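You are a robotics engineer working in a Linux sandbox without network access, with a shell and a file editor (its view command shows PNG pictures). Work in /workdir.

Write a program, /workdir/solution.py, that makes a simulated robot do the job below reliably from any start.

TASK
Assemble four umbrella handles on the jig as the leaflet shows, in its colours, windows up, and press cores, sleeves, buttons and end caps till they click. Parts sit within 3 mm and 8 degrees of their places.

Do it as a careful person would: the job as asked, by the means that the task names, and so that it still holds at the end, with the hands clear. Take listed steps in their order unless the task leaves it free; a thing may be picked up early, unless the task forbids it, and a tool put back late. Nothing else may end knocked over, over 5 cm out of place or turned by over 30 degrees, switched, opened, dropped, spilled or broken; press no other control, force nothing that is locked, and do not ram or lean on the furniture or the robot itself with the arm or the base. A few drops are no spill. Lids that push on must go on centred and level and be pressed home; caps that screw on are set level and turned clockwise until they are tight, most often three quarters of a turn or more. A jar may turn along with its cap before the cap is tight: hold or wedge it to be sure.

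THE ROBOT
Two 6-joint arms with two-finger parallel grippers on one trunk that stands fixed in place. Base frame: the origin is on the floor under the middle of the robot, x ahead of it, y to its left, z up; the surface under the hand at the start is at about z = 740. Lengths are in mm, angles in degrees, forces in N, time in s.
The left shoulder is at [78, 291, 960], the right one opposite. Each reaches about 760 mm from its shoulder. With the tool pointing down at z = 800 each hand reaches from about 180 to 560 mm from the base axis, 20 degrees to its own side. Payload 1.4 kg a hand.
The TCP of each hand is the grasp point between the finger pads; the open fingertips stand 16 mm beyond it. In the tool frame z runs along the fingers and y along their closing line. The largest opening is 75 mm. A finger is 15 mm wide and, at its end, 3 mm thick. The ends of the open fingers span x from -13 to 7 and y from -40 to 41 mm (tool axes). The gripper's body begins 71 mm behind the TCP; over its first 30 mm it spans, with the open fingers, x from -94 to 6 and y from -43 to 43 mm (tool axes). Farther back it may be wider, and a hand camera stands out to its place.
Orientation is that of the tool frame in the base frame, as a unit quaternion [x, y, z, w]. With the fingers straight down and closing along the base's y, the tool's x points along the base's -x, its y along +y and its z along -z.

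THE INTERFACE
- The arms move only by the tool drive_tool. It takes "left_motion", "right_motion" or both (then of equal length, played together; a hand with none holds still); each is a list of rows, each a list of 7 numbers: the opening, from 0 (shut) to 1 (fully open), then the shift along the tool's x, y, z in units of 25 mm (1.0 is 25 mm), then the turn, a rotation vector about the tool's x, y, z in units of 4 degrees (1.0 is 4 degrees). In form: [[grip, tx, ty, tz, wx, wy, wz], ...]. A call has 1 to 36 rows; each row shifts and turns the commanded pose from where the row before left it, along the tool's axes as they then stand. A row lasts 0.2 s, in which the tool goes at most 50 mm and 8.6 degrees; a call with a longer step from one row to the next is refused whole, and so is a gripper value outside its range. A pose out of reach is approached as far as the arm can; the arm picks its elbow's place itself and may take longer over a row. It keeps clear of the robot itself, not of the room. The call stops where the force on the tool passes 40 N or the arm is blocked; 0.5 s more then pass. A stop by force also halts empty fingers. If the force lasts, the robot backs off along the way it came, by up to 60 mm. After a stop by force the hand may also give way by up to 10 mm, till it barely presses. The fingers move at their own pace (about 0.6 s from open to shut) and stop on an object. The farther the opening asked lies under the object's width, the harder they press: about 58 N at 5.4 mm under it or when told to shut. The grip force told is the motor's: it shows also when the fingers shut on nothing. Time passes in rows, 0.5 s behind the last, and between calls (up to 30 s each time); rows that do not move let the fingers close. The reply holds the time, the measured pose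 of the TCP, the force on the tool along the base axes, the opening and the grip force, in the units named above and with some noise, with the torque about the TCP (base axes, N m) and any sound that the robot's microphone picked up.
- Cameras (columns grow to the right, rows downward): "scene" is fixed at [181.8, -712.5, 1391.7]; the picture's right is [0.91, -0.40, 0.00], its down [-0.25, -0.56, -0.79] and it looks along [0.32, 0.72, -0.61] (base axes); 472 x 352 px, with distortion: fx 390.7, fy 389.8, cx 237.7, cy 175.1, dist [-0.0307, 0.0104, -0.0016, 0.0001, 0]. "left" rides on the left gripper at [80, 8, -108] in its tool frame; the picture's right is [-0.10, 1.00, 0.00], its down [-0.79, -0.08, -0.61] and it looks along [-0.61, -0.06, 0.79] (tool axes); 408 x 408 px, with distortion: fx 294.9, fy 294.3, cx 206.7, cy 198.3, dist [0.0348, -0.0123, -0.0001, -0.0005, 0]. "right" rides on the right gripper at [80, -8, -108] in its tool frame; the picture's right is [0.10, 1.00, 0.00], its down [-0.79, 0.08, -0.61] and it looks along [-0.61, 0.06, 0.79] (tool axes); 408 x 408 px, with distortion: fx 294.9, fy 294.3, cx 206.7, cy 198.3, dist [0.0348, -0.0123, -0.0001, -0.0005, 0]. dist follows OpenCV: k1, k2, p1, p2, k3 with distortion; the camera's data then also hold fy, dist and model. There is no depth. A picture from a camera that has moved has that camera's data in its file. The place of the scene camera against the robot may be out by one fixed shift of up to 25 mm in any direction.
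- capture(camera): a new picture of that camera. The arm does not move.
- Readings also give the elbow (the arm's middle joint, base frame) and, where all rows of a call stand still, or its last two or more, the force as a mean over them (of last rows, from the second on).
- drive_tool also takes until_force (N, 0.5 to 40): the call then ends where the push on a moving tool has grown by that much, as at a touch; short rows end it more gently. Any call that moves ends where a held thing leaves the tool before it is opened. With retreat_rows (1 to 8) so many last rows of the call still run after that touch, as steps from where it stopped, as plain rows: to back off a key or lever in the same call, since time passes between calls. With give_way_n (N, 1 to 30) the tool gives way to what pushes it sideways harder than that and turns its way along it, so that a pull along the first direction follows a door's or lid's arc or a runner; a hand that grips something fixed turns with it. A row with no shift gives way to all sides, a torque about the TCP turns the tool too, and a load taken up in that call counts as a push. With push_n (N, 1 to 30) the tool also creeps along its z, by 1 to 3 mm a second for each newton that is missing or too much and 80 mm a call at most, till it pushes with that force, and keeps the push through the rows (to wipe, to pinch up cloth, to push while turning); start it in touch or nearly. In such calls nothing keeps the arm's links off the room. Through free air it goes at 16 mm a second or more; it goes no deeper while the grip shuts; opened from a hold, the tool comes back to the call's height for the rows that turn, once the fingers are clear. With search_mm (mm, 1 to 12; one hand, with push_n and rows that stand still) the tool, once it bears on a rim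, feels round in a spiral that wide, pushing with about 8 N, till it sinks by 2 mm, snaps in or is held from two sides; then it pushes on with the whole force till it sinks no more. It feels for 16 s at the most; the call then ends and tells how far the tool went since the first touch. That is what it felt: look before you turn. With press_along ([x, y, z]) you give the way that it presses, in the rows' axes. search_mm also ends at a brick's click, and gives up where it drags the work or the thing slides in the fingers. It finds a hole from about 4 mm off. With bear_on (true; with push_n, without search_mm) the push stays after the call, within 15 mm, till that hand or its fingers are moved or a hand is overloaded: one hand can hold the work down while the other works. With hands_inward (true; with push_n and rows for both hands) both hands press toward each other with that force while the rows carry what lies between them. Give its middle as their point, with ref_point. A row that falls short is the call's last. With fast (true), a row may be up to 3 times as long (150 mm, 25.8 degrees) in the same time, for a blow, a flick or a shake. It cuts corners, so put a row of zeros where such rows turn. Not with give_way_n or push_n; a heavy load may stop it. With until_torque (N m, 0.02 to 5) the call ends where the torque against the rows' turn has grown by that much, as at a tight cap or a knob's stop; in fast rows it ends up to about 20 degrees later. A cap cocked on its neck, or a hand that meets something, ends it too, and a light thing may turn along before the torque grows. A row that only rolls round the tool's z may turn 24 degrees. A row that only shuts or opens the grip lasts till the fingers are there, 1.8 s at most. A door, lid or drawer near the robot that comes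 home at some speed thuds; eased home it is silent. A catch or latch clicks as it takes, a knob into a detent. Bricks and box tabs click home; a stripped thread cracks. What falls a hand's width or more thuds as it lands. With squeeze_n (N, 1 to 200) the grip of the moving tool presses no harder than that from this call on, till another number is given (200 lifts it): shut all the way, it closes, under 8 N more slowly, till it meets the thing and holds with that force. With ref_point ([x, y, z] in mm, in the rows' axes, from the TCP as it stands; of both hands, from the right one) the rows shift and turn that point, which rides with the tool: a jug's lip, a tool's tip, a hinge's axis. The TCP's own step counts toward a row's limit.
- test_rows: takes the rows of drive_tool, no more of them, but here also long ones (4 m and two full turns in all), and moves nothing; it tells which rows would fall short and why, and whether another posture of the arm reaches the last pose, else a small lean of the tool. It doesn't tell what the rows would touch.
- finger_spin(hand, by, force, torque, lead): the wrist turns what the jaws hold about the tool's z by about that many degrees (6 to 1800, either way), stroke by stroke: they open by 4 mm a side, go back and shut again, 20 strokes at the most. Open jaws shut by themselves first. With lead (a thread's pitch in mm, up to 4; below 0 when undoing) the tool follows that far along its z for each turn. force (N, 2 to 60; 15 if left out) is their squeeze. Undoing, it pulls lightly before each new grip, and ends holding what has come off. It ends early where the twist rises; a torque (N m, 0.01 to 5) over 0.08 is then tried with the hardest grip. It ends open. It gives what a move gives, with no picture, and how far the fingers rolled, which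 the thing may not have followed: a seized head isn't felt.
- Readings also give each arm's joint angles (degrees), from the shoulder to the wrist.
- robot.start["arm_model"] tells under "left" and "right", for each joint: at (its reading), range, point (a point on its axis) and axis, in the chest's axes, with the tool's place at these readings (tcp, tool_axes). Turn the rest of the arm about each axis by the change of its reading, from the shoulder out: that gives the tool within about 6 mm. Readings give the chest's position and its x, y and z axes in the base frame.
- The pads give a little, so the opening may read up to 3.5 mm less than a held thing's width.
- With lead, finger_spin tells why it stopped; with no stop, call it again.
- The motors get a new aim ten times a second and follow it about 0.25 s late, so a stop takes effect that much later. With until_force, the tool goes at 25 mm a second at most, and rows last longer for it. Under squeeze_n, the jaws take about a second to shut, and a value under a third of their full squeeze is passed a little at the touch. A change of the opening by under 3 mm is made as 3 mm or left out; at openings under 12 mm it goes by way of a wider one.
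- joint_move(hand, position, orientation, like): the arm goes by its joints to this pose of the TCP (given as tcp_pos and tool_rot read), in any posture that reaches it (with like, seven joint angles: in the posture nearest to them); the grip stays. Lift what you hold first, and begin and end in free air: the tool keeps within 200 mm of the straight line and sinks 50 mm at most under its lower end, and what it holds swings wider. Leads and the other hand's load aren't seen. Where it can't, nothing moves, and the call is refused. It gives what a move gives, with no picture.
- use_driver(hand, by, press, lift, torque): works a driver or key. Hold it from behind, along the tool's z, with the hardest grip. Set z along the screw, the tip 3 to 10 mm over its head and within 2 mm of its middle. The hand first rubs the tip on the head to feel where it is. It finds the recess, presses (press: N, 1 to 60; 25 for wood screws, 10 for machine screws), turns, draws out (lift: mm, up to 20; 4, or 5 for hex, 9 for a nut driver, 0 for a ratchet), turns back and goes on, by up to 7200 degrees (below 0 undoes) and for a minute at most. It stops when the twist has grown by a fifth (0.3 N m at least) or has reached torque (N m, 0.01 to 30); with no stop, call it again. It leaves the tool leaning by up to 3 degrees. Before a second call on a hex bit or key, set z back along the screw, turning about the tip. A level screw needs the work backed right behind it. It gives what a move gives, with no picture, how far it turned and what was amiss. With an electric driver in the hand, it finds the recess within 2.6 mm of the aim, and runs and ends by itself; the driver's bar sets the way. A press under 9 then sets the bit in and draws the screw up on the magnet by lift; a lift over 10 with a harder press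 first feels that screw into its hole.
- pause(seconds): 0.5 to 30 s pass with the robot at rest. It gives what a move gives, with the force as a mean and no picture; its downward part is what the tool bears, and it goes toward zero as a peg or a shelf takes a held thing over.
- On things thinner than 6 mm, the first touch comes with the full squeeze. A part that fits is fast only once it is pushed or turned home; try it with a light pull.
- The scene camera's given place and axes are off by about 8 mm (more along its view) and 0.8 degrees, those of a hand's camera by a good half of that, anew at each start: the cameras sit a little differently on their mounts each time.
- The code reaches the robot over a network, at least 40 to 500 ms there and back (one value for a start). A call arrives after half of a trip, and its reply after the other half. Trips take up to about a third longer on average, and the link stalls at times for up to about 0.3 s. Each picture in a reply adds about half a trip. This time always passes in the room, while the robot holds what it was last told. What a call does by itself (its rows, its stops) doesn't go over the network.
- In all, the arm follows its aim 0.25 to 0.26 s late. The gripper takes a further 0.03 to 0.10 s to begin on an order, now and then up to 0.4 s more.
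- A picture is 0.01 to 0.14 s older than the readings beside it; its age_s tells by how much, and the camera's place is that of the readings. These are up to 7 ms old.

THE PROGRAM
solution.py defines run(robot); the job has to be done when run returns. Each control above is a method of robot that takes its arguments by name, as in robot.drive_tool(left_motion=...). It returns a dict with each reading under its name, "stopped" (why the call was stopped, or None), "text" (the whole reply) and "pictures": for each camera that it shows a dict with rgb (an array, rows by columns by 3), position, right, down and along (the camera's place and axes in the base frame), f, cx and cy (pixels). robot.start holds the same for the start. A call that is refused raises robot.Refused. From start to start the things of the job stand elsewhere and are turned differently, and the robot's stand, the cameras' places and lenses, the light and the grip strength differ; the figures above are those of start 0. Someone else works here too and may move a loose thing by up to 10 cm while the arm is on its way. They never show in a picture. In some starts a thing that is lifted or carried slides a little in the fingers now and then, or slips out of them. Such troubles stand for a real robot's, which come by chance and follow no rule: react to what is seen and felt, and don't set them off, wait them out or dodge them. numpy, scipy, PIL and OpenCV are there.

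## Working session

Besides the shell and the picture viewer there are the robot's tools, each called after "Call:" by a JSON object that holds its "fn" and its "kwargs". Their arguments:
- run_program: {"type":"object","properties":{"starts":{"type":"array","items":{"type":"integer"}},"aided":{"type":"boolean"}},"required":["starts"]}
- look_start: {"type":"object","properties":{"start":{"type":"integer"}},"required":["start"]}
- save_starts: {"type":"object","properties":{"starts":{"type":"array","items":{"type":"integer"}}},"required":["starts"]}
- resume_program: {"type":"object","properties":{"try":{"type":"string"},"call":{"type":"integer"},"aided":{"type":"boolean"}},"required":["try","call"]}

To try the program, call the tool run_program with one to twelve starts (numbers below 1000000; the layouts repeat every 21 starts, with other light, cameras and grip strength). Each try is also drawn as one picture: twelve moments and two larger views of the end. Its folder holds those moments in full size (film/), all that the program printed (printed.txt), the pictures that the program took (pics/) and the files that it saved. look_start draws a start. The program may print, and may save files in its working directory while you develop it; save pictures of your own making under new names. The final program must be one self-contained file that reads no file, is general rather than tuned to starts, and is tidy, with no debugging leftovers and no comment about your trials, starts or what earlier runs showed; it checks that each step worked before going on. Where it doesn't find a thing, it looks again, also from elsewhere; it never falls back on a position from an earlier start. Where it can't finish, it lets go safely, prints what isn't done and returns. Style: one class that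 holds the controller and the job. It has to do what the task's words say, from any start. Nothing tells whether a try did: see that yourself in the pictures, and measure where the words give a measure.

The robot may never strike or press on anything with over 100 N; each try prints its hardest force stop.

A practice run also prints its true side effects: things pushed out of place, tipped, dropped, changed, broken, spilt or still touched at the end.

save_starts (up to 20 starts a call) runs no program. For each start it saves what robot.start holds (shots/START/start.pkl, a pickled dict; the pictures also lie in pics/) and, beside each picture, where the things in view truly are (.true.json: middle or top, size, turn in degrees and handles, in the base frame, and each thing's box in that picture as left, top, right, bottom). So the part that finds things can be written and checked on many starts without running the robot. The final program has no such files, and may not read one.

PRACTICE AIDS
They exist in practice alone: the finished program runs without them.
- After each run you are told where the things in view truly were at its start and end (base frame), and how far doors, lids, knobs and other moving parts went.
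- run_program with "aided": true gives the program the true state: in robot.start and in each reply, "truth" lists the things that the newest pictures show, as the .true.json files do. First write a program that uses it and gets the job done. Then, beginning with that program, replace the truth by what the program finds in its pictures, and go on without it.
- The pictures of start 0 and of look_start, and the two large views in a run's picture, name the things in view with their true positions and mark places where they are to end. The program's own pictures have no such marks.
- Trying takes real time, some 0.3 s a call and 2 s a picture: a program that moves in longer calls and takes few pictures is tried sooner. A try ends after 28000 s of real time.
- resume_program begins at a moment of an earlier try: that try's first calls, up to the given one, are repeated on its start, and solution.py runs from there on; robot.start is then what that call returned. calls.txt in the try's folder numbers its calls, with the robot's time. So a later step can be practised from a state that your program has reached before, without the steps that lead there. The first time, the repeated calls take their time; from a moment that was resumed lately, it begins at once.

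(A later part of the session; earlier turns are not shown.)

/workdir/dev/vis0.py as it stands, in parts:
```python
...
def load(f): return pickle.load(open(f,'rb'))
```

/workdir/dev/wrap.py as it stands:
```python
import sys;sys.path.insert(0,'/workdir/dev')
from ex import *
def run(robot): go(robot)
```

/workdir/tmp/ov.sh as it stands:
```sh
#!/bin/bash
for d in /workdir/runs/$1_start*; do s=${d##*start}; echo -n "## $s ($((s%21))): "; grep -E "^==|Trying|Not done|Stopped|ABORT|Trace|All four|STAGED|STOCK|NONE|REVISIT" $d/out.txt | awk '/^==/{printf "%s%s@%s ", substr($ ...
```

View /workdir/tmp/o.png

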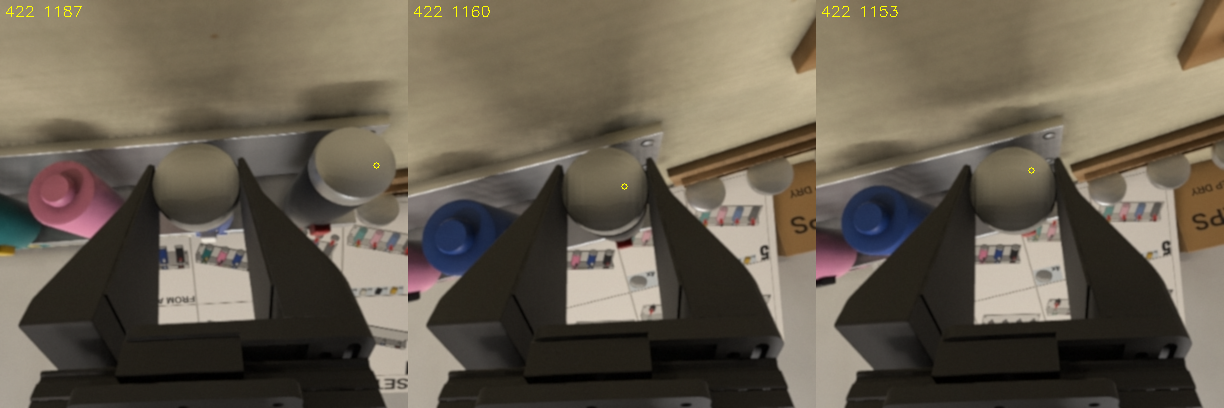

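Call:
{"fn": "run_program", "kwargs": {"starts": [50002,50004,50008,50011,50013,50016,50017,50018,50010,50019,50021,20], "aided": false}}

```text
start 50002: the program ran to its end; ended at 1822 s after 1185 calls; force stops 0; side effects: none; picture: runs/056_start50002/film.png
truly, at the start (base frame, mm): beige catch middle [588.0, -144.0, 753.0], turned 40.0 degrees; beige catch middle [533.0, -87.0, 753.0], turned 83.0 degrees; beige catch middle [398.0, -38.0, 753.0], turned -128.0 degrees; beige catch middle [402.0, 122.0, 753.0], turned -38.0 degrees; sprung core middle [360.0, -104.0, 767.0], turned -179.0 degrees; sprung core middle [361.0, -166.0, 767.0], turned -179.0 degrees; sprung core middle [362.0, -228.0, 767.0], turned -179.0 degrees; sprung core middle [363.0, -290.0, 767.0], turned -179.0 degrees; black grip sleeve middle [365.0, 267.0, 770.0], turned -178.0 degrees; blue grip sleeve middle [361.0, 391.0, 770.0], turned -178.0 degrees; pink grip sleeve middle [363.0, 329.0, 770.0], turned -178.0 degrees; teal grip sleeve middle [367.0, 205.0, 770.0], turned -178.0 degrees; red button middle [581.0, 18.0, 744.0], turned 13.0 degrees; white button middle [296.0, -248.0, 744.0], turned 32.0 degrees; black button middle [571.0, 228.0, 744.0], turned -100.0 degrees; end cap middle [520.0, 375.0, 770.0], turned -152.0 degrees
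truly, at the end (base frame, mm): black grip sleeve middle [468.0, 240.0, 782.0], turned 92.0 degrees; blue grip sleeve middle [468.0, 160.0, 782.0], turned 135.0 degrees; pink grip sleeve middle [468.0, 80.0, 782.0], turned 104.0 degrees; teal grip sleeve middle [468.0, 0.0, 782.0], turned -111.0 degrees; red button middle [494.0, 240.0, 803.0], turned -180.0 degrees; white button middle [495.0, 160.0, 803.0], turned 0.0 degrees; black button middle [495.0, 79.0, 803.0], turned -180.0 degrees; yellow button middle [494.0, 0.0, 803.0], turned 180.0 degrees; end cap middle [425.0, 0.0, 782.0], turned -112.0 degrees; end cap middle [425.0, 80.0, 782.0], turned 100.0 degrees; end cap middle [425.0, 240.0, 782.0], turned -95.0 degrees; end cap middle [425.0, 160.0, 782.0], turned -94.0 degrees; core holder middle [362.0, -197.0, 750.0], turned -89.0 degrees; ring holder middle [470.0, -190.0, 751.0], turned -90.0 degrees; sleeve holder middle [367.0, 297.0, 747.0], turned -88.0 degrees; cap holder middle [522.0, 406.0, 749.0], turned -95.0 degrees
All four handles are assembled.

start 50004: the program ran to its end; ended at 1902 s after 1081 calls; force stops 0; side effects: none; picture: runs/056_start50004/film.png
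truly, at the start (base frame, mm): beige catch middle [382.0, -437.0, 753.0], turned -85.0 degrees; beige catch middle [486.0, -165.0, 753.0], turned 92.0 degrees; beige catch middle [287.0, -27.0, 753.0], turned 81.0 degrees; beige catch middle [378.0, -124.0, 753.0], turned 81.0 degrees; sprung core middle [309.0, -106.0, 767.0], turned 175.0 degrees; sprung core middle [303.0, -168.0, 767.0], turned 175.0 degrees; sprung core middle [297.0, -230.0, 767.0], turned 175.0 degrees; sprung core middle [291.0, -291.0, 767.0], turned 175.0 degrees; black grip sleeve middle [277.0, 247.0, 770.0], turned -178.0 degrees; blue grip sleeve middle [273.0, 371.0, 770.0], turned -178.0 degrees; pink grip sleeve middle [275.0, 309.0, 770.0], turned -178.0 degrees; teal grip sleeve middle [279.0, 185.0, 770.0], turned -178.0 degrees; red button middle [440.0, -94.0, 752.0], turned -6.0 degrees; white button middle [525.0, -135.0, 744.0], turned 97.0 degrees; yellow button middle [511.0, -423.0, 744.0], turned 164.0 degrees; end cap middle [539.0, 231.0, 770.0], turned -142.0 degrees
truly, at the end (base frame, mm): black grip sleeve middle [418.0, 140.0, 782.0], turned 99.0 degrees; blue grip sleeve middle [418.0, 60.0, 782.0], turned 110.0 degrees; pink grip sleeve middle [418.0, -20.0, 782.0], turned 95.0 degrees; teal grip sleeve middle [418.0, -100.0, 782.0], turned 123.0 degrees; red button middle [444.0, 140.0, 803.0], turned 0.0 degrees; white button middle [445.0, 61.0, 803.0], turned 0.0 degrees; black button middle [445.0, -20.0, 803.0], turned 0.0 degrees; yellow button middle [443.0, -101.0, 803.0], turned 179.0 degrees; end cap middle [375.0, 140.0, 782.0], turned -96.0 degrees; end cap middle [375.0, -20.0, 782.0], turned 93.0 degrees; end cap middle [375.0, 60.0,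 782.0], turned 93.0 degrees; end cap middle [375.0, -100.0, 782.0], turned -102.0 degrees; core holder middle [301.0, -199.0, 750.0], turned -95.0 degrees; sleeve holder middle [278.0, 278.0, 747.0], turned -88.0 degrees; ring holder middle [420.0, -290.0, 751.0], turned -90.0 degrees; cap holder middle [536.0, 262.0, 749.0], turned -85.0 degrees
All four handles are assembled.

start 50008: the program ran to its end; ended at 3187 s after 1922 calls; force stops 0; side effects: none; picture: runs/056_start50008/film.png
truly, at the start (base frame, mm): beige catch middle [387.0, -348.0, 753.0], turned 155.0 degrees; beige catch middle [302.0, 120.0, 753.0], turned 41.0 degrees; beige catch middle [293.0, 19.0, 753.0], turned -105.0 degrees; beige catch middle [357.0, 32.0, 753.0], turned 63.0 degrees; sprung core middle [270.0, -94.0, 767.0], turned -173.0 degrees; sprung core middle [277.0, -155.0, 767.0], turned -173.0 degrees; sprung core middle [284.0, -217.0, 767.0], turned -173.0 degrees; sprung core middle [291.0, -278.0, 767.0], turned -173.0 degrees; black grip sleeve middle [302.0, 446.0, 770.0], turned -168.0 degrees; blue grip sleeve middle [275.0, 567.0, 770.0], turned -168.0 degrees; pink grip sleeve middle [288.0, 506.0, 770.0], turned -168.0 degrees; teal grip sleeve middle [315.0, 385.0, 770.0], turned -168.0 degrees; red button middle [488.0, -181.0, 762.0], turned 140.0 degrees; white button middle [321.0, -100.0, 744.0], turned -33.0 degrees; black button middle [313.0, 201.0, 744.0], turned 4.0 degrees; yellow button middle [406.0, -320.0, 744.0], turned 167.0 degrees
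truly, at the end (base frame, mm): black grip sleeve middle [418.0, 240.0, 782.0], turned 174.0 degrees; blue grip sleeve middle [418.0, 160.0, 782.0], turned 91.0 degrees; pink grip sleeve middle [418.0, 80.0, 782.0], turned -95.0 degrees; teal grip sleeve middle [418.0, 0.0, 782.0], turned -165.0 degrees; red button middle [445.0, 240.0, 803.0], turned 180.0 degrees; white button middle [444.0, 161.0, 803.0], turned 0.0 degrees; black button middle [444.0, 81.0, 803.0], turned 0.0 degrees; yellow button middle [445.0, -1.0, 803.0], turned 180.0 degrees; end cap middle [375.0, 160.0, 782.0], turned -102.0 degrees; end cap middle [375.0, 240.0, 782.0], turned -90.0 degrees; end cap middle [375.0, 0.0, 782.0], turned -96.0 degrees; end cap middle [375.0, 80.0, 782.0], turned -99.0 degrees; sleeve holder middle [297.0, 476.0, 747.0], turned -78.0 degrees; core holder middle [280.0, -187.0, 750.0], turned -83.0 degrees; ring holder middle [469.0, -168.0, 751.0], turned -120.0 degrees; cap holder middle [490.0, 416.0, 749.0], turned -61.0 degrees
Trying again: the fingers missed the button
Trying again: the fingers missed the button
Trying again: the fingers missed the button
All four handles are assembled.

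start 50011: the program ran to its end; ended at 1709 s after 1170 calls; force stops 0; side effects: none; picture: runs/056_start50011/film.png
truly, at the start (base frame, mm): beige catch middle [274.0, -112.0, 753.0], turned -23.0 degrees; beige catch middle [359.0, 10.0, 753.0], turned -170.0 degrees; beige catch middle [269.0, -12.0, 753.0], turned -131.0 degrees; sprung core middle [359.0, -147.0, 767.0], turned -180.0 degrees; sprung core middle [359.0, -209.0, 767.0], turned 180.0 degrees; sprung core middle [359.0, -271.0, 767.0], turned -180.0 degrees; sprung core middle [359.0, -333.0, 767.0], turned -180.0 degrees; black grip sleeve middle [307.0, 282.0, 770.0], turned 179.0 degrees; blue grip sleeve middle [309.0, 406.0, 770.0], turned 179.0 degrees; pink grip sleeve middle [308.0, 344.0, 770.0], turned 179.0 degrees; teal grip sleeve middle [307.0, 220.0, 770.0], turned 179.0 degrees; red button middle [450.0, -393.0, 744.0], turned 118.0 degrees; white button middle [409.0, -175.0, 744.0], turned 31.0 degrees; black button middle [556.0, -207.0, 744.0], turned 166.0 degrees; yellow button middle [306.0, -226.0, 744.0], turned -19.0 degrees; end cap middle [492.0, 382.0, 770.0], turned -176.0 degrees
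truly, at the end (base frame, mm): black grip sleeve middle [468.0, 190.0, 782.0], turned -98.0 degrees; blue grip sleeve middle [468.0, 110.0, 782.0], turned -158.0 degrees; pink grip sleeve middle [468.0, 30.0, 782.0], turned -107.0 degrees; teal grip sleeve middle [468.0, -50.0, 782.0], turned 92.0 degrees; red button middle [495.0, 189.0, 803.0], turned 0.0 degrees; white button middle [495.0, 109.0, 803.0], turned -179.0 degrees; black button middle [495.0, 29.0, 803.0], turned -180.0 degrees; yellow button middle [495.0, -50.0, 803.0], turned 0.0 degrees; end cap middle [425.0, -50.0, 782.0], turned -95.0 degrees; end cap middle [425.0, 30.0, 782.0], turned -101.0 degrees; end cap middle [425.0, 190.0, 782.0], turned 112.0 degrees; end cap middle [425.0, 110.0, 782.0], turned -93.0 degrees; sleeve holder middle [310.0, 313.0, 747.0], turned -91.0 degrees; core holder middle [360.0, -240.0, 750.0], turned -90.0 degrees; ring holder middle [470.0, -240.0, 751.0], turned -90.0 degrees; cap holder middle [507.0, 409.0, 749.0], turned -119.0 degrees
Trying again: the fingers missed the catch
All four handles are assembled.

start 50013: the program ran to its end; ended at 1514 s after 1094 calls; force stops 0; side effects: none; picture: runs/056_start50013/film.png
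truly, at the start (base frame, mm): beige catch middle [575.0, -197.0, 753.0], turned 142.0 degrees; beige catch middle [366.0, -456.0, 753.0], turned 2.0 degrees; beige catch middle [589.0, -323.0, 753.0], turned -167.0 degrees; beige catch middle [574.0, -435.0, 753.0], turned 30.0 degrees; sprung core middle [337.0, -95.0, 767.0], turned -173.0 degrees; sprung core middle [344.0, -157.0, 767.0], turned -173.0 degrees; sprung core middle [352.0, -218.0, 767.0], turned -173.0 degrees; sprung core middle [359.0, -280.0, 767.0], turned -173.0 degrees; black grip sleeve middle [343.0, 300.0, 770.0], turned 175.0 degrees; blue grip sleeve middle [353.0, 423.0, 770.0], turned 175.0 degrees; pink grip sleeve middle [348.0, 361.0, 770.0], turned 175.0 degrees; teal grip sleeve middle [337.0, 238.0, 770.0], turned 175.0 degrees; red button middle [299.0, -426.0, 744.0], turned 81.0 degrees; white button middle [251.0, -173.0, 744.0], turned 39.0 degrees; black button middle [487.0, -34.0, 752.0], turned 4.0 degrees; yellow button middle [261.0, -232.0, 744.0], turned -96.0 degrees
truly, at the end (base frame, mm): black grip sleeve middle [468.0, 140.0, 782.0], turned -132.0 degrees; blue grip sleeve middle [468.0, 60.0, 782.0], turned -103.0 degrees; pink grip sleeve middle [468.0, -20.0, 782.0], turned 138.0 degrees; teal grip sleeve middle [468.0, -100.0, 782.0], turned 102.0 degrees; red button middle [494.0, 139.0, 803.0], turned 0.0 degrees; white button middle [495.0, 60.0, 803.0], turned -180.0 degrees; black button middle [495.0, -21.0, 803.0], turned 179.0 degrees; yellow button middle [495.0, -101.0, 803.0], turned 180.0 degrees; end cap middle [425.0, -20.0, 782.0], turned 95.0 degrees; end cap middle [425.0, 60.0, 782.0], turned 99.0 degrees; end cap middle [425.0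, -100.0, 782.0], turned 108.0 degrees; sleeve holder middle [347.0, 331.0, 747.0], turned -95.0 degrees; ring holder middle [470.0, -290.0, 751.0], turned -90.0 degrees; core holder middle [349.0, -187.0, 750.0], turned -83.0 degrees; cap holder middle [482.0, 371.0, 749.0], turned -103.0 degrees
All four handles are assembled.

start 50016: the program ran to its end; ended at 1886 s after 1117 calls; force stops 0; side effects: none; picture: runs/056_start50016/film.png
truly, at the start (base frame, mm): beige catch middle [567.0, -405.0, 753.0], turned -138.0 degrees; beige catch middle [598.0, -330.0, 753.0], turned 87.0 degrees; beige catch middle [347.0, -22.0, 753.0], turned 2.0 degrees; beige catch middle [275.0, -276.0, 753.0], turned -132.0 degrees; sprung core middle [354.0, -113.0, 767.0], turned -178.0 degrees; sprung core middle [357.0, -175.0, 767.0], turned -178.0 degrees; sprung core middle [359.0, -237.0, 767.0], turned -178.0 degrees; sprung core middle [361.0, -299.0, 767.0], turned -178.0 degrees; black grip sleeve middle [332.0, 379.0, 770.0], turned 166.0 degrees; blue grip sleeve middle [362.0, 500.0, 770.0], turned 166.0 degrees; pink grip sleeve middle [347.0, 440.0, 770.0], turned 166.0 degrees; teal grip sleeve middle [317.0, 319.0, 770.0], turned 166.0 degrees; white button middle [511.0, 114.0, 752.0], turned 4.0 degrees; black button middle [511.0, 216.0, 752.0], turned 90.0 degrees; yellow button middle [577.0, -121.0, 744.0], turned 34.0 degrees; end cap middle [517.0, 448.0, 770.0], turned -161.0 degrees
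truly, at the end (base frame, mm): blue grip sleeve middle [468.0, 160.0, 782.0], turned 115.0 degrees; pink grip sleeve middle [468.0, 80.0, 782.0], turned 97.0 degrees; teal grip sleeve middle [468.0, 0.0, 782.0], turned 99.0 degrees; white button middle [494.0, 160.0, 803.0], turned -1.0 degrees; black button middle [493.0, 80.0, 803.0], turned -1.0 degrees; yellow button middle [495.0, -1.0, 803.0], turned 0.0 degrees; end cap middle [425.0, 0.0, 782.0], turned -96.0 degrees; end cap middle [425.0, 80.0, 782.0], turned -106.0 degrees; end cap middle [425.0, 160.0, 782.0], turned -90.0 degrees; core holder middle [359.0, -206.0, 750.0], turned -88.0 degrees; sleeve holder middle [341.0, 409.0, 747.0], turned -104.0 degrees; ring holder middle [470.0, -190.0, 751.0], turned -90.0 degrees; cap holder middle [524.0, 478.0, 749.0], turned -104.0 degrees
All four handles are assembled.

start 50017: the program ran to its end; ended at 1668 s after 1146 calls; force stops 0; side effects: none; picture: runs/056_start50017/film.png
truly, at the start (base frame, mm): beige catch middle [256.0, -306.0, 753.0], turned -179.0 degrees; beige catch middle [351.0, 38.0, 753.0], turned -139.0 degrees; beige catch middle [653.0, -191.0, 753.0], turned -67.0 degrees; beige catch middle [486.0, 7.0, 761.0], turned 62.0 degrees; sprung core middle [366.0, -187.0, 767.0], turned 168.0 degrees; sprung core middle [353.0, -248.0, 767.0], turned 168.0 degrees; sprung core middle [340.0, -308.0, 767.0], turned 168.0 degrees; sprung core middle [327.0, -369.0, 767.0], turned 168.0 degrees; black grip sleeve middle [339.0, 281.0, 770.0], turned -165.0 degrees; blue grip sleeve middle [306.0, 401.0, 770.0], turned -165.0 degrees; pink grip sleeve middle [323.0, 341.0, 770.0], turned -165.0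 degrees; teal grip sleeve middle [355.0, 221.0, 770.0], turned -165.0 degrees; red button middle [583.0, -72.0, 744.0], turned -139.0 degrees; white button middle [422.0, 2.0, 744.0], turned 103.0 degrees; black button middle [506.0, -428.0, 744.0], turned 103.0 degrees; yellow button middle [542.0, -162.0, 744.0], turned 27.0 degrees
truly, at the end (base frame, mm): black grip sleeve middle [468.0, 140.0, 782.0], turned 111.0 degrees; blue grip sleeve middle [468.0, 60.0, 782.0], turned 114.0 degrees; pink grip sleeve middle [468.0, -20.0, 782.0], turned 154.0 degrees; teal grip sleeve middle [468.0, -100.0, 782.0], turned 97.0 degrees; red button middle [493.0, 140.0, 803.0], turned -1.0 degrees; white button middle [494.0, 61.0, 803.0], turned 179.0 degrees; black button middle [495.0, -20.0, 803.0], turned 180.0 degrees; yellow button middle [495.0, -100.0, 803.0], turned 0.0 degrees; end cap middle [425.0, 140.0, 782.0], turned -95.0 degrees; end cap middle [425.0, 60.0, 782.0], turned -122.0 degrees; end cap middle [425.0, -20.0, 782.0], turned 96.0 degrees; end cap middle [425.0, -100.0, 782.0], turned 97.0 degrees; sleeve holder middle [333.0, 312.0, 747.0], turned -75.0 degrees; core holder middle [347.0, -278.0, 750.0], turned -102.0 degrees; ring holder middle [470.0, -290.0, 751.0], turned -90.0 degrees; cap holder middle [560.0, 322.0, 749.0], turned -80.0 degrees
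All four handles are assembled.

start 50018: the program ran to its end; ended at 1741 s after 1138 calls; force stops 0; side effects: none; picture: runs/056_start50018/film.png
truly, at the start (base frame, mm): beige catch middle [348.0, -53.0, 753.0], turned 62.0 degrees; beige catch middle [360.0, 141.0, 753.0], turned -50.0 degrees; beige catch middle [273.0, -9.0, 753.0], turned 102.0 degrees; beige catch middle [693.0, -387.0, 753.0], turned 79.0 degrees; sprung core middle [339.0, -206.0, 767.0], turned -179.0 degrees; sprung core middle [339.0, -268.0, 767.0], turned -179.0 degrees; sprung core middle [340.0, -330.0, 767.0], turned -179.0 degrees; sprung core middle [341.0, -392.0, 767.0], turned -179.0 degrees; black grip sleeve middle [336.0, 322.0, 770.0], turned 164.0 degrees; blue grip sleeve middle [369.0, 441.0, 770.0], turned 164.0 degrees; pink grip sleeve middle [352.0, 381.0, 770.0], turned 164.0 degrees; teal grip sleeve middle [319.0, 262.0, 770.0], turned 164.0 degrees; red button middle [484.0, -346.0, 758.0], turned 1.0 degrees; white button middle [461.0, -464.0, 744.0], turned -15.0 degrees; black button middle [421.0, 112.0, 744.0], turned 55.0 degrees; yellow button middle [572.0, -104.0, 744.0], turned -96.0 degrees
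truly, at the end (base frame, mm): black grip sleeve middle [468.0, 140.0, 782.0], turned -101.0 degrees; blue grip sleeve middle [468.0, 60.0, 782.0], turned -105.0 degrees; pink grip sleeve middle [468.0, -20.0, 782.0], turned -100.0 degrees; teal grip sleeve middle [468.0, -100.0, 782.0], turned 106.0 degrees; red button middle [494.0, 139.0, 803.0], turned -180.0 degrees; white button middle [495.0, 59.0, 803.0], turned -1.0 degrees; black button middle [493.0, -21.0, 803.0], turned 0.0 degrees; yellow button middle [493.0, -101.0, 803.0], turned -180.0 degrees; end cap middle [425.0, 60.0, 782.0], turned 94.0 degrees; end cap middle [425.0, -20.0, 782.0], turned -100.0 degrees; end cap middle [425.0, 140.0, 782.0], turned 110.0 degrees; end cap middle [425.0, -100.0, 782.0], turned 119.0 degrees; core holder middle [341.0, -299.0, 750.0], turned -89.0 degrees; sleeve holder middle [346.0, 351.0, 747.0], turned -106.0 degrees; ring holder middle [469.0, -289.0, 751.0], turned -82.0 degrees; cap holder middle [505.0, 365.0, 749.0], turned -82.0 degrees
Trying again: the arm met something on its way
All four handles are assembled.

start 50010: the program ran to its end; ended at 2237 s after 1464 calls; force stops 0; side effects: none; picture: runs/056_start50010/film.png
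truly, at the start (base frame, mm): beige catch middle [601.0, -188.0, 753.0], turned -85.0 degrees; beige catch middle [339.0, 101.0, 753.0], turned -40.0 degrees; beige catch middle [271.0, 140.0, 753.0], turned -96.0 degrees; beige catch middle [480.0, -258.0, 751.0], turned 93.0 degrees; sprung core middle [260.0, -118.0, 767.0], turned -176.0 degrees; sprung core middle [264.0, -180.0, 767.0], turned -176.0 degrees; sprung core middle [269.0, -242.0, 767.0], turned -176.0 degrees; sprung core middle [273.0, -304.0, 767.0], turned -176.0 degrees; black grip sleeve middle [309.0, 277.0, 770.0], turned -176.0 degrees; blue grip sleeve middle [301.0, 401.0, 770.0], turned -176.0 degrees; pink grip sleeve middle [305.0, 339.0, 770.0], turned -176.0 degrees; teal grip sleeve middle [313.0, 215.0, 770.0], turned -176.0 degrees; red button middle [468.0, -412.0, 744.0], turned -46.0 degrees; white button middle [354.0, -323.0, 748.0], turned 31.0 degrees; black button middle [278.0, -412.0, 744.0], turned 3.0 degrees; yellow button middle [401.0, -402.0, 744.0], turned 170.0 degrees
truly, at the end (base frame, mm): black grip sleeve middle [418.0, 190.0, 782.0], turned -102.0 degrees; blue grip sleeve middle [418.0, 110.0, 782.0], turned 121.0 degrees; pink grip sleeve middle [418.0, 30.0, 782.0], turned 97.0 degrees; teal grip sleeve middle [418.0, -50.0, 782.0], turned -99.0 degrees; red button middle [445.0, 189.0, 803.0], turned 0.0 degrees; white button middle [444.0, 110.0, 803.0], turned 0.0 degrees; black button middle [443.0, 30.0, 803.0], turned -180.0 degrees; yellow button middle [444.0, -51.0, 803.0], turned 180.0 degrees; end cap middle [375.0, 110.0, 782.0], turned -92.0 degrees; end cap middle [375.0, 190.0, 782.0], turned -90.0 degrees; end cap middle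 [375.0, -50.0, 782.0], turned -118.0 degrees; end cap middle [375.0, 30.0, 782.0], turned -92.0 degrees; core holder middle [268.0, -212.0, 750.0], turned -86.0 degrees; ring holder middle [411.0, -229.0, 751.0], turned -88.0 degrees; sleeve holder middle [309.0, 310.0, 747.0], turned -86.0 degrees; cap holder middle [466.0, 399.0, 749.0], turned -102.0 degrees
Trying again: the sleeve does not go in
Trying again: the sleeve sits askew in the fingers
Trying again: the sleeve has rolled in the fingers
Trying again: the sleeve sits askew in the fingers
Trying again: the sleeve sits askew in the fingers
All four handles are assembled.

start 50019: the program ran to its end; ended at 2043 s after 1328 calls; force stops 0; side effects: none; picture: runs/056_start50019/film.png
truly, at the start (base frame, mm): beige catch middle [374.0, -1.0, 753.0], turned -146.0 degrees; beige catch middle [504.0, 10.0, 761.0], turned 133.0 degrees; beige catch middle [345.0, 62.0, 753.0], turned 130.0 degrees; beige catch middle [368.0, -427.0, 753.0], turned 106.0 degrees; sprung core middle [359.0, -147.0, 767.0], turned 180.0 degrees; sprung core middle [359.0, -209.0, 767.0], turned -180.0 degrees; sprung core middle [359.0, -271.0, 767.0], turned 180.0 degrees; sprung core middle [359.0, -333.0, 767.0], turned 180.0 degrees; black grip sleeve middle [316.0, 285.0, 770.0], turned 179.0 degrees; blue grip sleeve middle [318.0, 409.0, 770.0], turned 179.0 degrees; pink grip sleeve middle [317.0, 347.0, 770.0], turned 179.0 degrees; teal grip sleeve middle [315.0, 223.0, 770.0], turned 179.0 degrees; red button middle [292.0, -285.0, 744.0], turned 146.0 degrees; white button middle [572.0, -374.0, 744.0], turned -33.0 degrees; black button middle [459.0, -317.0, 754.0], turned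 -12.0 degrees; yellow button middle [560.0, -65.0, 744.0], turned -11.0 degrees
truly, at the end (base frame, mm): black grip sleeve middle [468.0, 190.0, 782.0], turned 117.0 degrees; blue grip sleeve middle [468.0, 110.0, 782.0], turned -162.0 degrees; pink grip sleeve middle [468.0, 30.0, 782.0], turned -115.0 degrees; teal grip sleeve middle [468.0, -50.0, 782.0], turned 99.0 degrees; red button middle [495.0, 190.0, 803.0], turned 0.0 degrees; white button middle [495.0, 109.0, 803.0], turned 0.0 degrees; black button middle [493.0, 30.0, 803.0], turned -1.0 degrees; yellow button middle [495.0, -51.0, 803.0], turned 0.0 degrees; end cap middle [425.0, 190.0, 782.0], turned 99.0 degrees; end cap middle [425.0, -50.0, 782.0], turned -96.0 degrees; end cap middle [425.0, 30.0, 782.0], turned 92.0 degrees; end cap middle [425.0, 110.0, 782.0], turned 113.0 degrees; sleeve holder middle [319.0, 316.0, 747.0], turned -91.0 degrees; core holder middle [360.0, -240.0, 750.0], turned -90.0 degrees; ring holder middle [470.0, -249.0, 751.0], turned -96.0 degrees; cap holder middle [533.0, 396.0, 749.0], turned -124.0 degrees
Trying again: the fingers missed the button
Trying again: a pose is out of reach
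Trying again: the fingers do not get round the button
Trying again: the fingers do not get round the button
Trying again: the fingers do not get round the button
Trying again: the fingers do not get round the button
Trying again: the button is not where it was seen
All four handles are assembled.

start 50021: the program ran to its end; ended at 2245 s after 1289 calls; force stops 0; side effects: none; picture: runs/056_start50021/film.png
truly, at the start (base frame, mm): beige catch middle [498.0, -201.0, 746.0], turned -151.0 degrees; beige catch middle [206.0, -164.0, 753.0], turned -126.0 degrees; beige catch middle [437.0, 109.0, 761.0], turned -59.0 degrees; beige catch middle [575.0, 3.0, 753.0], turned -50.0 degrees; sprung core middle [309.0, -147.0, 767.0], turned 180.0 degrees; sprung core middle [309.0, -209.0, 767.0], turned -180.0 degrees; sprung core middle [309.0, -271.0, 767.0], turned 180.0 degrees; sprung core middle [309.0, -333.0, 767.0], turned 180.0 degrees; black grip sleeve middle [281.0, 247.0, 770.0], turned -179.0 degrees; blue grip sleeve middle [279.0, 371.0, 770.0], turned -179.0 degrees; pink grip sleeve middle [280.0, 309.0, 770.0], turned -179.0 degrees; teal grip sleeve middle [281.0, 185.0, 770.0], turned -179.0 degrees; red button middle [297.0, -413.0, 744.0], turned 124.0 degrees; white button middle [273.0, 37.0, 744.0], turned 19.0 degrees; black button middle [299.0, -51.0, 744.0], turned 98.0 degrees; yellow button middle [251.0, -218.0, 744.0], turned -128.0 degrees
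truly, at the end (base frame, mm): black grip sleeve middle [418.0, 190.0, 782.0], turned 124.0 degrees; blue grip sleeve middle [418.0, 110.0, 782.0], turned 119.0 degrees; pink grip sleeve middle [418.0, 30.0, 782.0], turned -100.0 degrees; teal grip sleeve middle [418.0, -50.0, 782.0], turned 95.0 degrees; red button middle [445.0, 190.0, 803.0], turned 0.0 degrees; white button middle [444.0, 110.0, 803.0], turned 0.0 degrees; black button middle [445.0, 30.0, 803.0], turned 180.0 degrees; yellow button middle [445.0, -49.0, 803.0], turned 180.0 degrees; end cap middle [375.0, 30.0, 782.0], turned 172.0 degrees; end cap middle [375.0, 110.0, 782.0], turned 113.0 degrees; end cap middle [375.0, -50.0, 782.0], turned 134.0 degrees; end cap middle [375.0, 190.0, 782.0], turned -90.0 degrees; sleeve holder middle [281.0, 279.0, 747.0], turned -90.0 degrees; core holder middle [310.0, -239.0, 750.0], turned -90.0 degrees; ring holder middle [452.0, -267.0, 751.0], turned -71.0 degrees
Trying again: the sleeve does not go in
Trying again: the sleeve does not go in
Trying again: the sleeve sits askew in the fingers
All four handles are assembled.

start 20: the program ran to its end; ended at 1926 s after 1236 calls; force stops 0; side effects: none; picture: runs/056_start20/film.png
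truly, at the start (base frame, mm): beige catch middle [498.0, -201.0, 746.0], turned -151.0 degrees; beige catch middle [206.0, -164.0, 753.0], turned -126.0 degrees; beige catch middle [437.0, 109.0, 761.0], turned -59.0 degrees; beige catch middle [575.0, 3.0, 753.0], turned -50.0 degrees; sprung core middle [309.0, -147.0, 767.0], turned 180.0 degrees; sprung core middle [309.0, -209.0, 767.0], turned -180.0 degrees; sprung core middle [309.0, -271.0, 767.0], turned 180.0 degrees; sprung core middle [309.0, -333.0, 767.0], turned 180.0 degrees; black grip sleeve middle [281.0, 247.0, 770.0], turned -179.0 degrees; blue grip sleeve middle [279.0, 371.0, 770.0], turned -179.0 degrees; pink grip sleeve middle [280.0, 309.0, 770.0], turned -179.0 degrees; teal grip sleeve middle [281.0, 185.0, 770.0], turned -179.0 degrees; red button middle [297.0, -413.0, 744.0], turned 124.0 degrees; white button middle [273.0, 37.0, 744.0], turned 19.0 degrees; black button middle [299.0, -51.0, 744.0], turned 98.0 degrees; yellow button middle [251.0, -218.0, 744.0], turned -128.0 degrees
truly, at the end (base frame, mm): black grip sleeve middle [418.0, 190.0, 782.0], turned 93.0 degrees; blue grip sleeve middle [418.0, 110.0, 782.0], turned 160.0 degrees; pink grip sleeve middle [418.0, 30.0, 782.0], turned -102.0 degrees; teal grip sleeve middle [418.0, -50.0, 782.0], turned 101.0 degrees; red button middle [445.0, 189.0, 803.0], turned 180.0 degrees; white button middle [444.0, 110.0, 803.0], turned -1.0 degrees; black button middle [445.0, 29.0, 803.0], turned 179.0 degrees; yellow button middle [445.0, -49.0, 803.0], turned 180.0 degrees; end cap middle [375.0, 110.0, 782.0], turned -114.0 degrees; end cap middle [375.0, 190.0, 782.0], turned -90.0 degrees; end cap middle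 [375.0, -50.0, 782.0], turned -98.0 degrees; end cap middle [375.0, 30.0, 782.0], turned 93.0 degrees; core holder middle [310.0, -238.0, 750.0], turned -90.0 degrees; sleeve holder middle [282.0, 278.0, 747.0], turned -89.0 degrees; ring holder middle [454.0, -267.0, 751.0], turned -71.0 degrees; cap holder middle [452.0, 431.0, 749.0], turned -99.0 degrees
Trying again: the arm met something on its way
Trying again: the arm met something on its way
All four handles are assembled.
```

```bash
cd /workdir; cp solution.py dev/final_ctx15a.py; cp dev/wrap.py solution.py; ls shots | tr '\n' ' '; python - <<'EOF'
import json,glob
for s in sorted(map(int,__import__('os').listdir('shots'))):
    d={}
    for f in glob.glob('shots/%d/**/*.true.json'%s,recursive=True):
        j=json.load(open(f)); j=j if isinstance(j,list) else j.get('things',j)
        for t in j:
            if 'holder' in t['name']: d[t['name']]=([round(x) for x in t.get('centre',t.get('middle'))[:2]],t.get('yaw',t.get('turn')))
    if s<21: print(s,sorted(d.items()))
EOF
```

```text
0 1 10 1003 11 110 12 123456 13 132 14 15 16 17 18 19 2 2004 21 22 23 24 25 3 30005 4 400006 42 43 44 5 5151 6 66 7 777 8 88 9 90909 0 []
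1 []
2 []
3 []
4 []
5 []
6 []
7 []
8 []
9 []
10 []
11 []
12 []
13 []
14 []
15 []
16 []
17 []
18 []
19 []
```

Call:
{"fn": "run_program", "kwargs": {"starts": [50010,50021,50008,50019], "aided": true}}

```text
start 50010: the program ran to its end; ended at 2331 s after 1514 calls; force stops 0; side effects: none; picture: runs/057_start50010/film.png
truly, at the start (base frame, mm): beige catch middle [601.0, -188.0, 753.0], turned -85.0 degrees; beige catch middle [339.0, 101.0, 753.0], turned -40.0 degrees; beige catch middle [271.0, 140.0, 753.0], turned -96.0 degrees; beige catch middle [480.0, -258.0, 751.0], turned 93.0 degrees; sprung core middle [260.0, -118.0, 767.0], turned -176.0 degrees; sprung core middle [264.0, -180.0, 767.0], turned -176.0 degrees; sprung core middle [269.0, -242.0, 767.0], turned -176.0 degrees; sprung core middle [273.0, -304.0, 767.0], turned -176.0 degrees; black grip sleeve middle [309.0, 277.0, 770.0], turned -176.0 degrees; blue grip sleeve middle [301.0, 401.0, 770.0], turned -176.0 degrees; pink grip sleeve middle [305.0, 339.0, 770.0], turned -176.0 degrees; teal grip sleeve middle [313.0, 215.0, 770.0], turned -176.0 degrees; red button middle [468.0, -412.0, 744.0], turned -46.0 degrees; white button middle [354.0, -323.0, 748.0], turned 31.0 degrees; black button middle [278.0, -412.0, 744.0], turned 3.0 degrees; yellow button middle [401.0, -402.0, 744.0], turned 170.0 degrees
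truly, at the end (base frame, mm): black grip sleeve middle [418.0, 190.0, 782.0], turned -126.0 degrees; blue grip sleeve middle [418.0, 110.0, 782.0], turned -136.0 degrees; pink grip sleeve middle [418.0, 30.0, 782.0], turned 162.0 degrees; teal grip sleeve middle [418.0, -50.0, 782.0], turned 93.0 degrees; red button middle [445.0, 189.0, 803.0], turned -180.0 degrees; white button middle [445.0, 111.0, 803.0], turned 0.0 degrees; black button middle [443.0, 31.0, 803.0], turned 179.0 degrees; yellow button middle [444.0, -51.0, 803.0], turned 180.0 degrees; end cap middle [375.0, 190.0, 782.0], turned -90.0 degrees; end cap middle [375.0, 110.0, 782.0], turned 92.0 degrees; end cap middle [375.0, -50.0, 782.0], turned -137.0 degrees; end cap middle [375.0, 30.0, 782.0], turned 96.0 degrees; core holder middle [268.0, -212.0, 750.0], turned -86.0 degrees; ring holder middle [411.0, -229.0, 751.0], turned -88.0 degrees; sleeve holder middle [310.0, 309.0, 747.0], turned -86.0 degrees; cap holder middle [465.0, 397.0, 749.0], turned -102.0 degrees

start 50021: the program ran to its end; ended at 3003 s after 1803 calls; force stops 0; side effects: none; picture: runs/057_start50021/film.png
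truly, at the start (base frame, mm): beige catch middle [498.0, -201.0, 746.0], turned -151.0 degrees; beige catch middle [206.0, -164.0, 753.0], turned -126.0 degrees; beige catch middle [437.0, 109.0, 761.0], turned -59.0 degrees; beige catch middle [575.0, 3.0, 753.0], turned -50.0 degrees; sprung core middle [309.0, -147.0, 767.0], turned 180.0 degrees; sprung core middle [309.0, -209.0, 767.0], turned -180.0 degrees; sprung core middle [309.0, -271.0, 767.0], turned 180.0 degrees; sprung core middle [309.0, -333.0, 767.0], turned 180.0 degrees; black grip sleeve middle [281.0, 247.0, 770.0], turned -179.0 degrees; blue grip sleeve middle [279.0, 371.0, 770.0], turned -179.0 degrees; pink grip sleeve middle [280.0, 309.0, 770.0], turned -179.0 degrees; teal grip sleeve middle [281.0, 185.0, 770.0], turned -179.0 degrees; red button middle [297.0, -413.0, 744.0], turned 124.0 degrees; white button middle [273.0, 37.0, 744.0], turned 19.0 degrees; black button middle [299.0, -51.0, 744.0], turned 98.0 degrees; yellow button middle [251.0, -218.0, 744.0], turned -128.0 degrees
truly, at the end (base frame, mm): beige catch middle [445.0, -51.0, 786.0], turned -180.0 degrees; sprung core middle [433.0, -50.0, 782.0], turned -90.0 degrees; black grip sleeve middle [418.0, 190.0, 782.0], turned -96.0 degrees; blue grip sleeve middle [418.0, 110.0, 782.0], turned 125.0 degrees; pink grip sleeve middle [418.0, 30.0, 782.0], turned -112.0 degrees; red button middle [444.0, 191.0, 803.0], turned 179.0 degrees; white button middle [445.0, 109.0, 803.0], turned 0.0 degrees; black button middle [444.0, 30.0, 803.0], turned -180.0 degrees; yellow button middle [251.0, -218.0, 744.0], turned -128.0 degrees; end cap middle [447.0, 400.0, 770.0], turned 100.0 degrees; end cap middle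 [375.0, 30.0, 782.0], turned 104.0 degrees; end cap middle [375.0, 190.0, 782.0], turned -90.0 degrees; end cap middle [375.0, 110.0, 782.0], turned -98.0 degrees; sleeve holder middle [281.0, 278.0, 747.0], turned -90.0 degrees; core holder middle [310.0, -239.0, 750.0], turned -90.0 degrees; ring holder middle [454.0, -267.0, 751.0], turned -71.0 degrees

start 50008: the program ran to its end; ended at 1843 s after 1139 calls; force stops 0; side effects: none; picture: runs/057_start50008/film.png
truly, at the start (base frame, mm): beige catch middle [387.0, -348.0, 753.0], turned 155.0 degrees; beige catch middle [302.0, 120.0, 753.0], turned 41.0 degrees; beige catch middle [293.0, 19.0, 753.0], turned -105.0 degrees; beige catch middle [357.0, 32.0, 753.0], turned 63.0 degrees; sprung core middle [270.0, -94.0, 767.0], turned -173.0 degrees; sprung core middle [277.0, -155.0, 767.0], turned -173.0 degrees; sprung core middle [284.0, -217.0, 767.0], turned -173.0 degrees; sprung core middle [291.0, -278.0, 767.0], turned -173.0 degrees; black grip sleeve middle [302.0, 446.0, 770.0], turned -168.0 degrees; blue grip sleeve middle [275.0, 567.0, 770.0], turned -168.0 degrees; pink grip sleeve middle [288.0, 506.0, 770.0], turned -168.0 degrees; teal grip sleeve middle [315.0, 385.0, 770.0], turned -168.0 degrees; red button middle [488.0, -181.0, 762.0], turned 140.0 degrees; white button middle [321.0, -100.0, 744.0], turned -33.0 degrees; black button middle [313.0, 201.0, 744.0], turned 4.0 degrees; yellow button middle [406.0, -320.0, 744.0], turned 167.0 degrees
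truly, at the end (base frame, mm): black grip sleeve middle [418.0, 240.0, 782.0], turned -110.0 degrees; blue grip sleeve middle [418.0, 160.0, 782.0], turned -107.0 degrees; pink grip sleeve middle [418.0, 80.0, 782.0], turned 95.0 degrees; teal grip sleeve middle [418.0, 0.0, 782.0], turned -95.0 degrees; red button middle [444.0, 240.0, 803.0], turned 0.0 degrees; white button middle [445.0, 159.0, 803.0], turned 0.0 degrees; black button middle [443.0, 79.0, 803.0], turned 0.0 degrees; yellow button middle [443.0, -1.0, 803.0], turned -180.0 degrees; end cap middle [375.0, 80.0, 782.0], turned -98.0 degrees; end cap middle [375.0, 0.0, 782.0], turned 123.0 degrees; end cap middle [375.0, 240.0, 782.0], turned -90.0 degrees; end cap middle [375.0, 160.0, 782.0], turned -91.0 degrees; sleeve holder middle [297.0, 476.0, 747.0], turned -78.0 degrees; core holder middle [281.0, -186.0, 750.0], turned -83.0 degrees; ring holder middle [469.0, -168.0, 751.0], turned -120.0 degrees; cap holder middle [490.0, 417.0, 749.0], turned -61.0 degrees

start 50019: the program ran to its end; ended at 2291 s after 1493 calls; force stops 0; side effects: none; picture: runs/057_start50019/film.png
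truly, at the start (base frame, mm): beige catch middle [374.0, -1.0, 753.0], turned -146.0 degrees; beige catch middle [504.0, 10.0, 761.0], turned 133.0 degrees; beige catch middle [345.0, 62.0, 753.0], turned 130.0 degrees; beige catch middle [368.0, -427.0, 753.0], turned 106.0 degrees; sprung core middle [359.0, -147.0, 767.0], turned 180.0 degrees; sprung core middle [359.0, -209.0, 767.0], turned -180.0 degrees; sprung core middle [359.0, -271.0, 767.0], turned 180.0 degrees; sprung core middle [359.0, -333.0, 767.0], turned 180.0 degrees; black grip sleeve middle [316.0, 285.0, 770.0], turned 179.0 degrees; blue grip sleeve middle [318.0, 409.0, 770.0], turned 179.0 degrees; pink grip sleeve middle [317.0, 347.0, 770.0], turned 179.0 degrees; teal grip sleeve middle [315.0, 223.0, 770.0], turned 179.0 degrees; red button middle [292.0, -285.0, 744.0], turned 146.0 degrees; white button middle [572.0, -374.0, 744.0], turned -33.0 degrees; black button middle [459.0, -317.0, 754.0], turned -12.0 degrees; yellow button middle [560.0, -65.0, 744.0], turned -11.0 degrees
truly, at the end (base frame, mm): black grip sleeve middle [468.0, 190.0, 782.0], turned -101.0 degrees; blue grip sleeve middle [468.0, 110.0, 782.0], turned 116.0 degrees; pink grip sleeve middle [468.0, 30.0, 782.0], turned -157.0 degrees; teal grip sleeve middle [468.0, -50.0, 782.0], turned 107.0 degrees; red button middle [494.0, 190.0, 803.0], turned -179.0 degrees; white button middle [493.0, 111.0, 803.0], turned 179.0 degrees; black button middle [494.0, 30.0, 803.0], turned 0.0 degrees; yellow button middle [495.0, -51.0, 803.0], turned 0.0 degrees; end cap middle [425.0, -50.0, 782.0], turned -94.0 degrees; end cap middle [425.0, 110.0, 782.0], turned 98.0 degrees; end cap middle [425.0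, 30.0, 782.0], turned 125.0 degrees; end cap middle [425.0, 190.0, 782.0], turned 102.0 degrees; sleeve holder middle [319.0, 316.0, 747.0], turned -91.0 degrees; core holder middle [360.0, -240.0, 750.0], turned -90.0 degrees; ring holder middle [470.0, -248.0, 751.0], turned -96.0 degrees; cap holder middle [534.0, 396.0, 749.0], turned -124.0 degrees
```

```bash
cd /workdir && bash tmp/ov.sh 057 | cut -c1-1500
```

```text
## 50008 (7): SURVEY cle@81 S cor0@106 cor1@143 cor2@186 cor3@236 cat0@282 cat1@316 cat2@381 cat3@420 sle0@484 sle1@537 sle2@599 sle3@663 but0@708 S but0@732 but1@795 but2@851 but3@913 cap0@976 cap1@1014 cap2@1050 cap3@1097 [All four handles are assem] end@1139 
## 50010 (9): SURVEY cor0@75 cor1@120 cor2@166 cor3@210 cat0@248 cat1@285 cat2@327 S cat2@351 cat3@405 S cat3@428 S cat3@452 sle0@494 [sleeve does not go in] sle0@529 [sleeve does not go in] sle0@563 sle1@621 sle2@663 sle3@713 [sleeve sits askew in the f] sle3@738 [sleeve sits askew in the f] sle3@762 [sleeve sits askew in the f] sle3@791 S sle3@815 S sle3@837 but0@885 S but0@906 but1@977 S but1@1001 S but1@1101 S but1@1128 but2@1185 S but2@1211 but3@1274 cap0@1336 cap1@1380 cap2@1426 cap3@1471 [All four handles are assem] end@1514 
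## 50019 (18): SURVEY cle@80 S [fingers do not get round t] cle@124 [fingers do not get round t] cle@136 S cle@145 S cor0@167 cor1@214 cor2@259 cor3@300 cat0@345 cat1@396 cat2@467 cat3@505 sle0@551 sle1@593 sle2@637 sle3@691 but0@744 [button is not where it was] but0@755 S but0@776 but1@836 S but1@936 S but1@959 S but1@1063 S but1@1084 S but1@1105 but2@1177 [fingers do not get round t] but2@1196 but3@1265 cap0@1334 cap1@1373 cap2@1408 cap3@1451 [All four handles are assem] end@1493 
## 50021 (20): SURVEY cle@77 S S cor0@122 cor1@198 cor2@251 cor3@286 cat0@327 cat1@361 cat2@394 S cat2@420 [arm met something on its w] cat2@427 [catch is not where it was ] cat2@438 [arm met something on its w] cat2@443 S cat2@477 cat3@529 S cat3@550 sle0@587 sle1@654 sle2@700 sle3@749 NONE sle3@761 SURVEY sle3@814 SURVEY sle3@867 SURVEY sle3@920 SURVEY sle3@973 SURVEY sle3@1026 SURVEY sle3@1080 SURVEY sle3@1134 SURVEY sle3@1187 SURVEY sle3@1240 SURVEY sle3@1293 SURVEY sle3@1346 SURVEY sle3@1399 SURVEY but0@1453 S but0@1475 but1@1547 but2@1604 cap0@1673 cap1@1722 cap2@1762 [Not done: sleeve of handle] end@1803 
```

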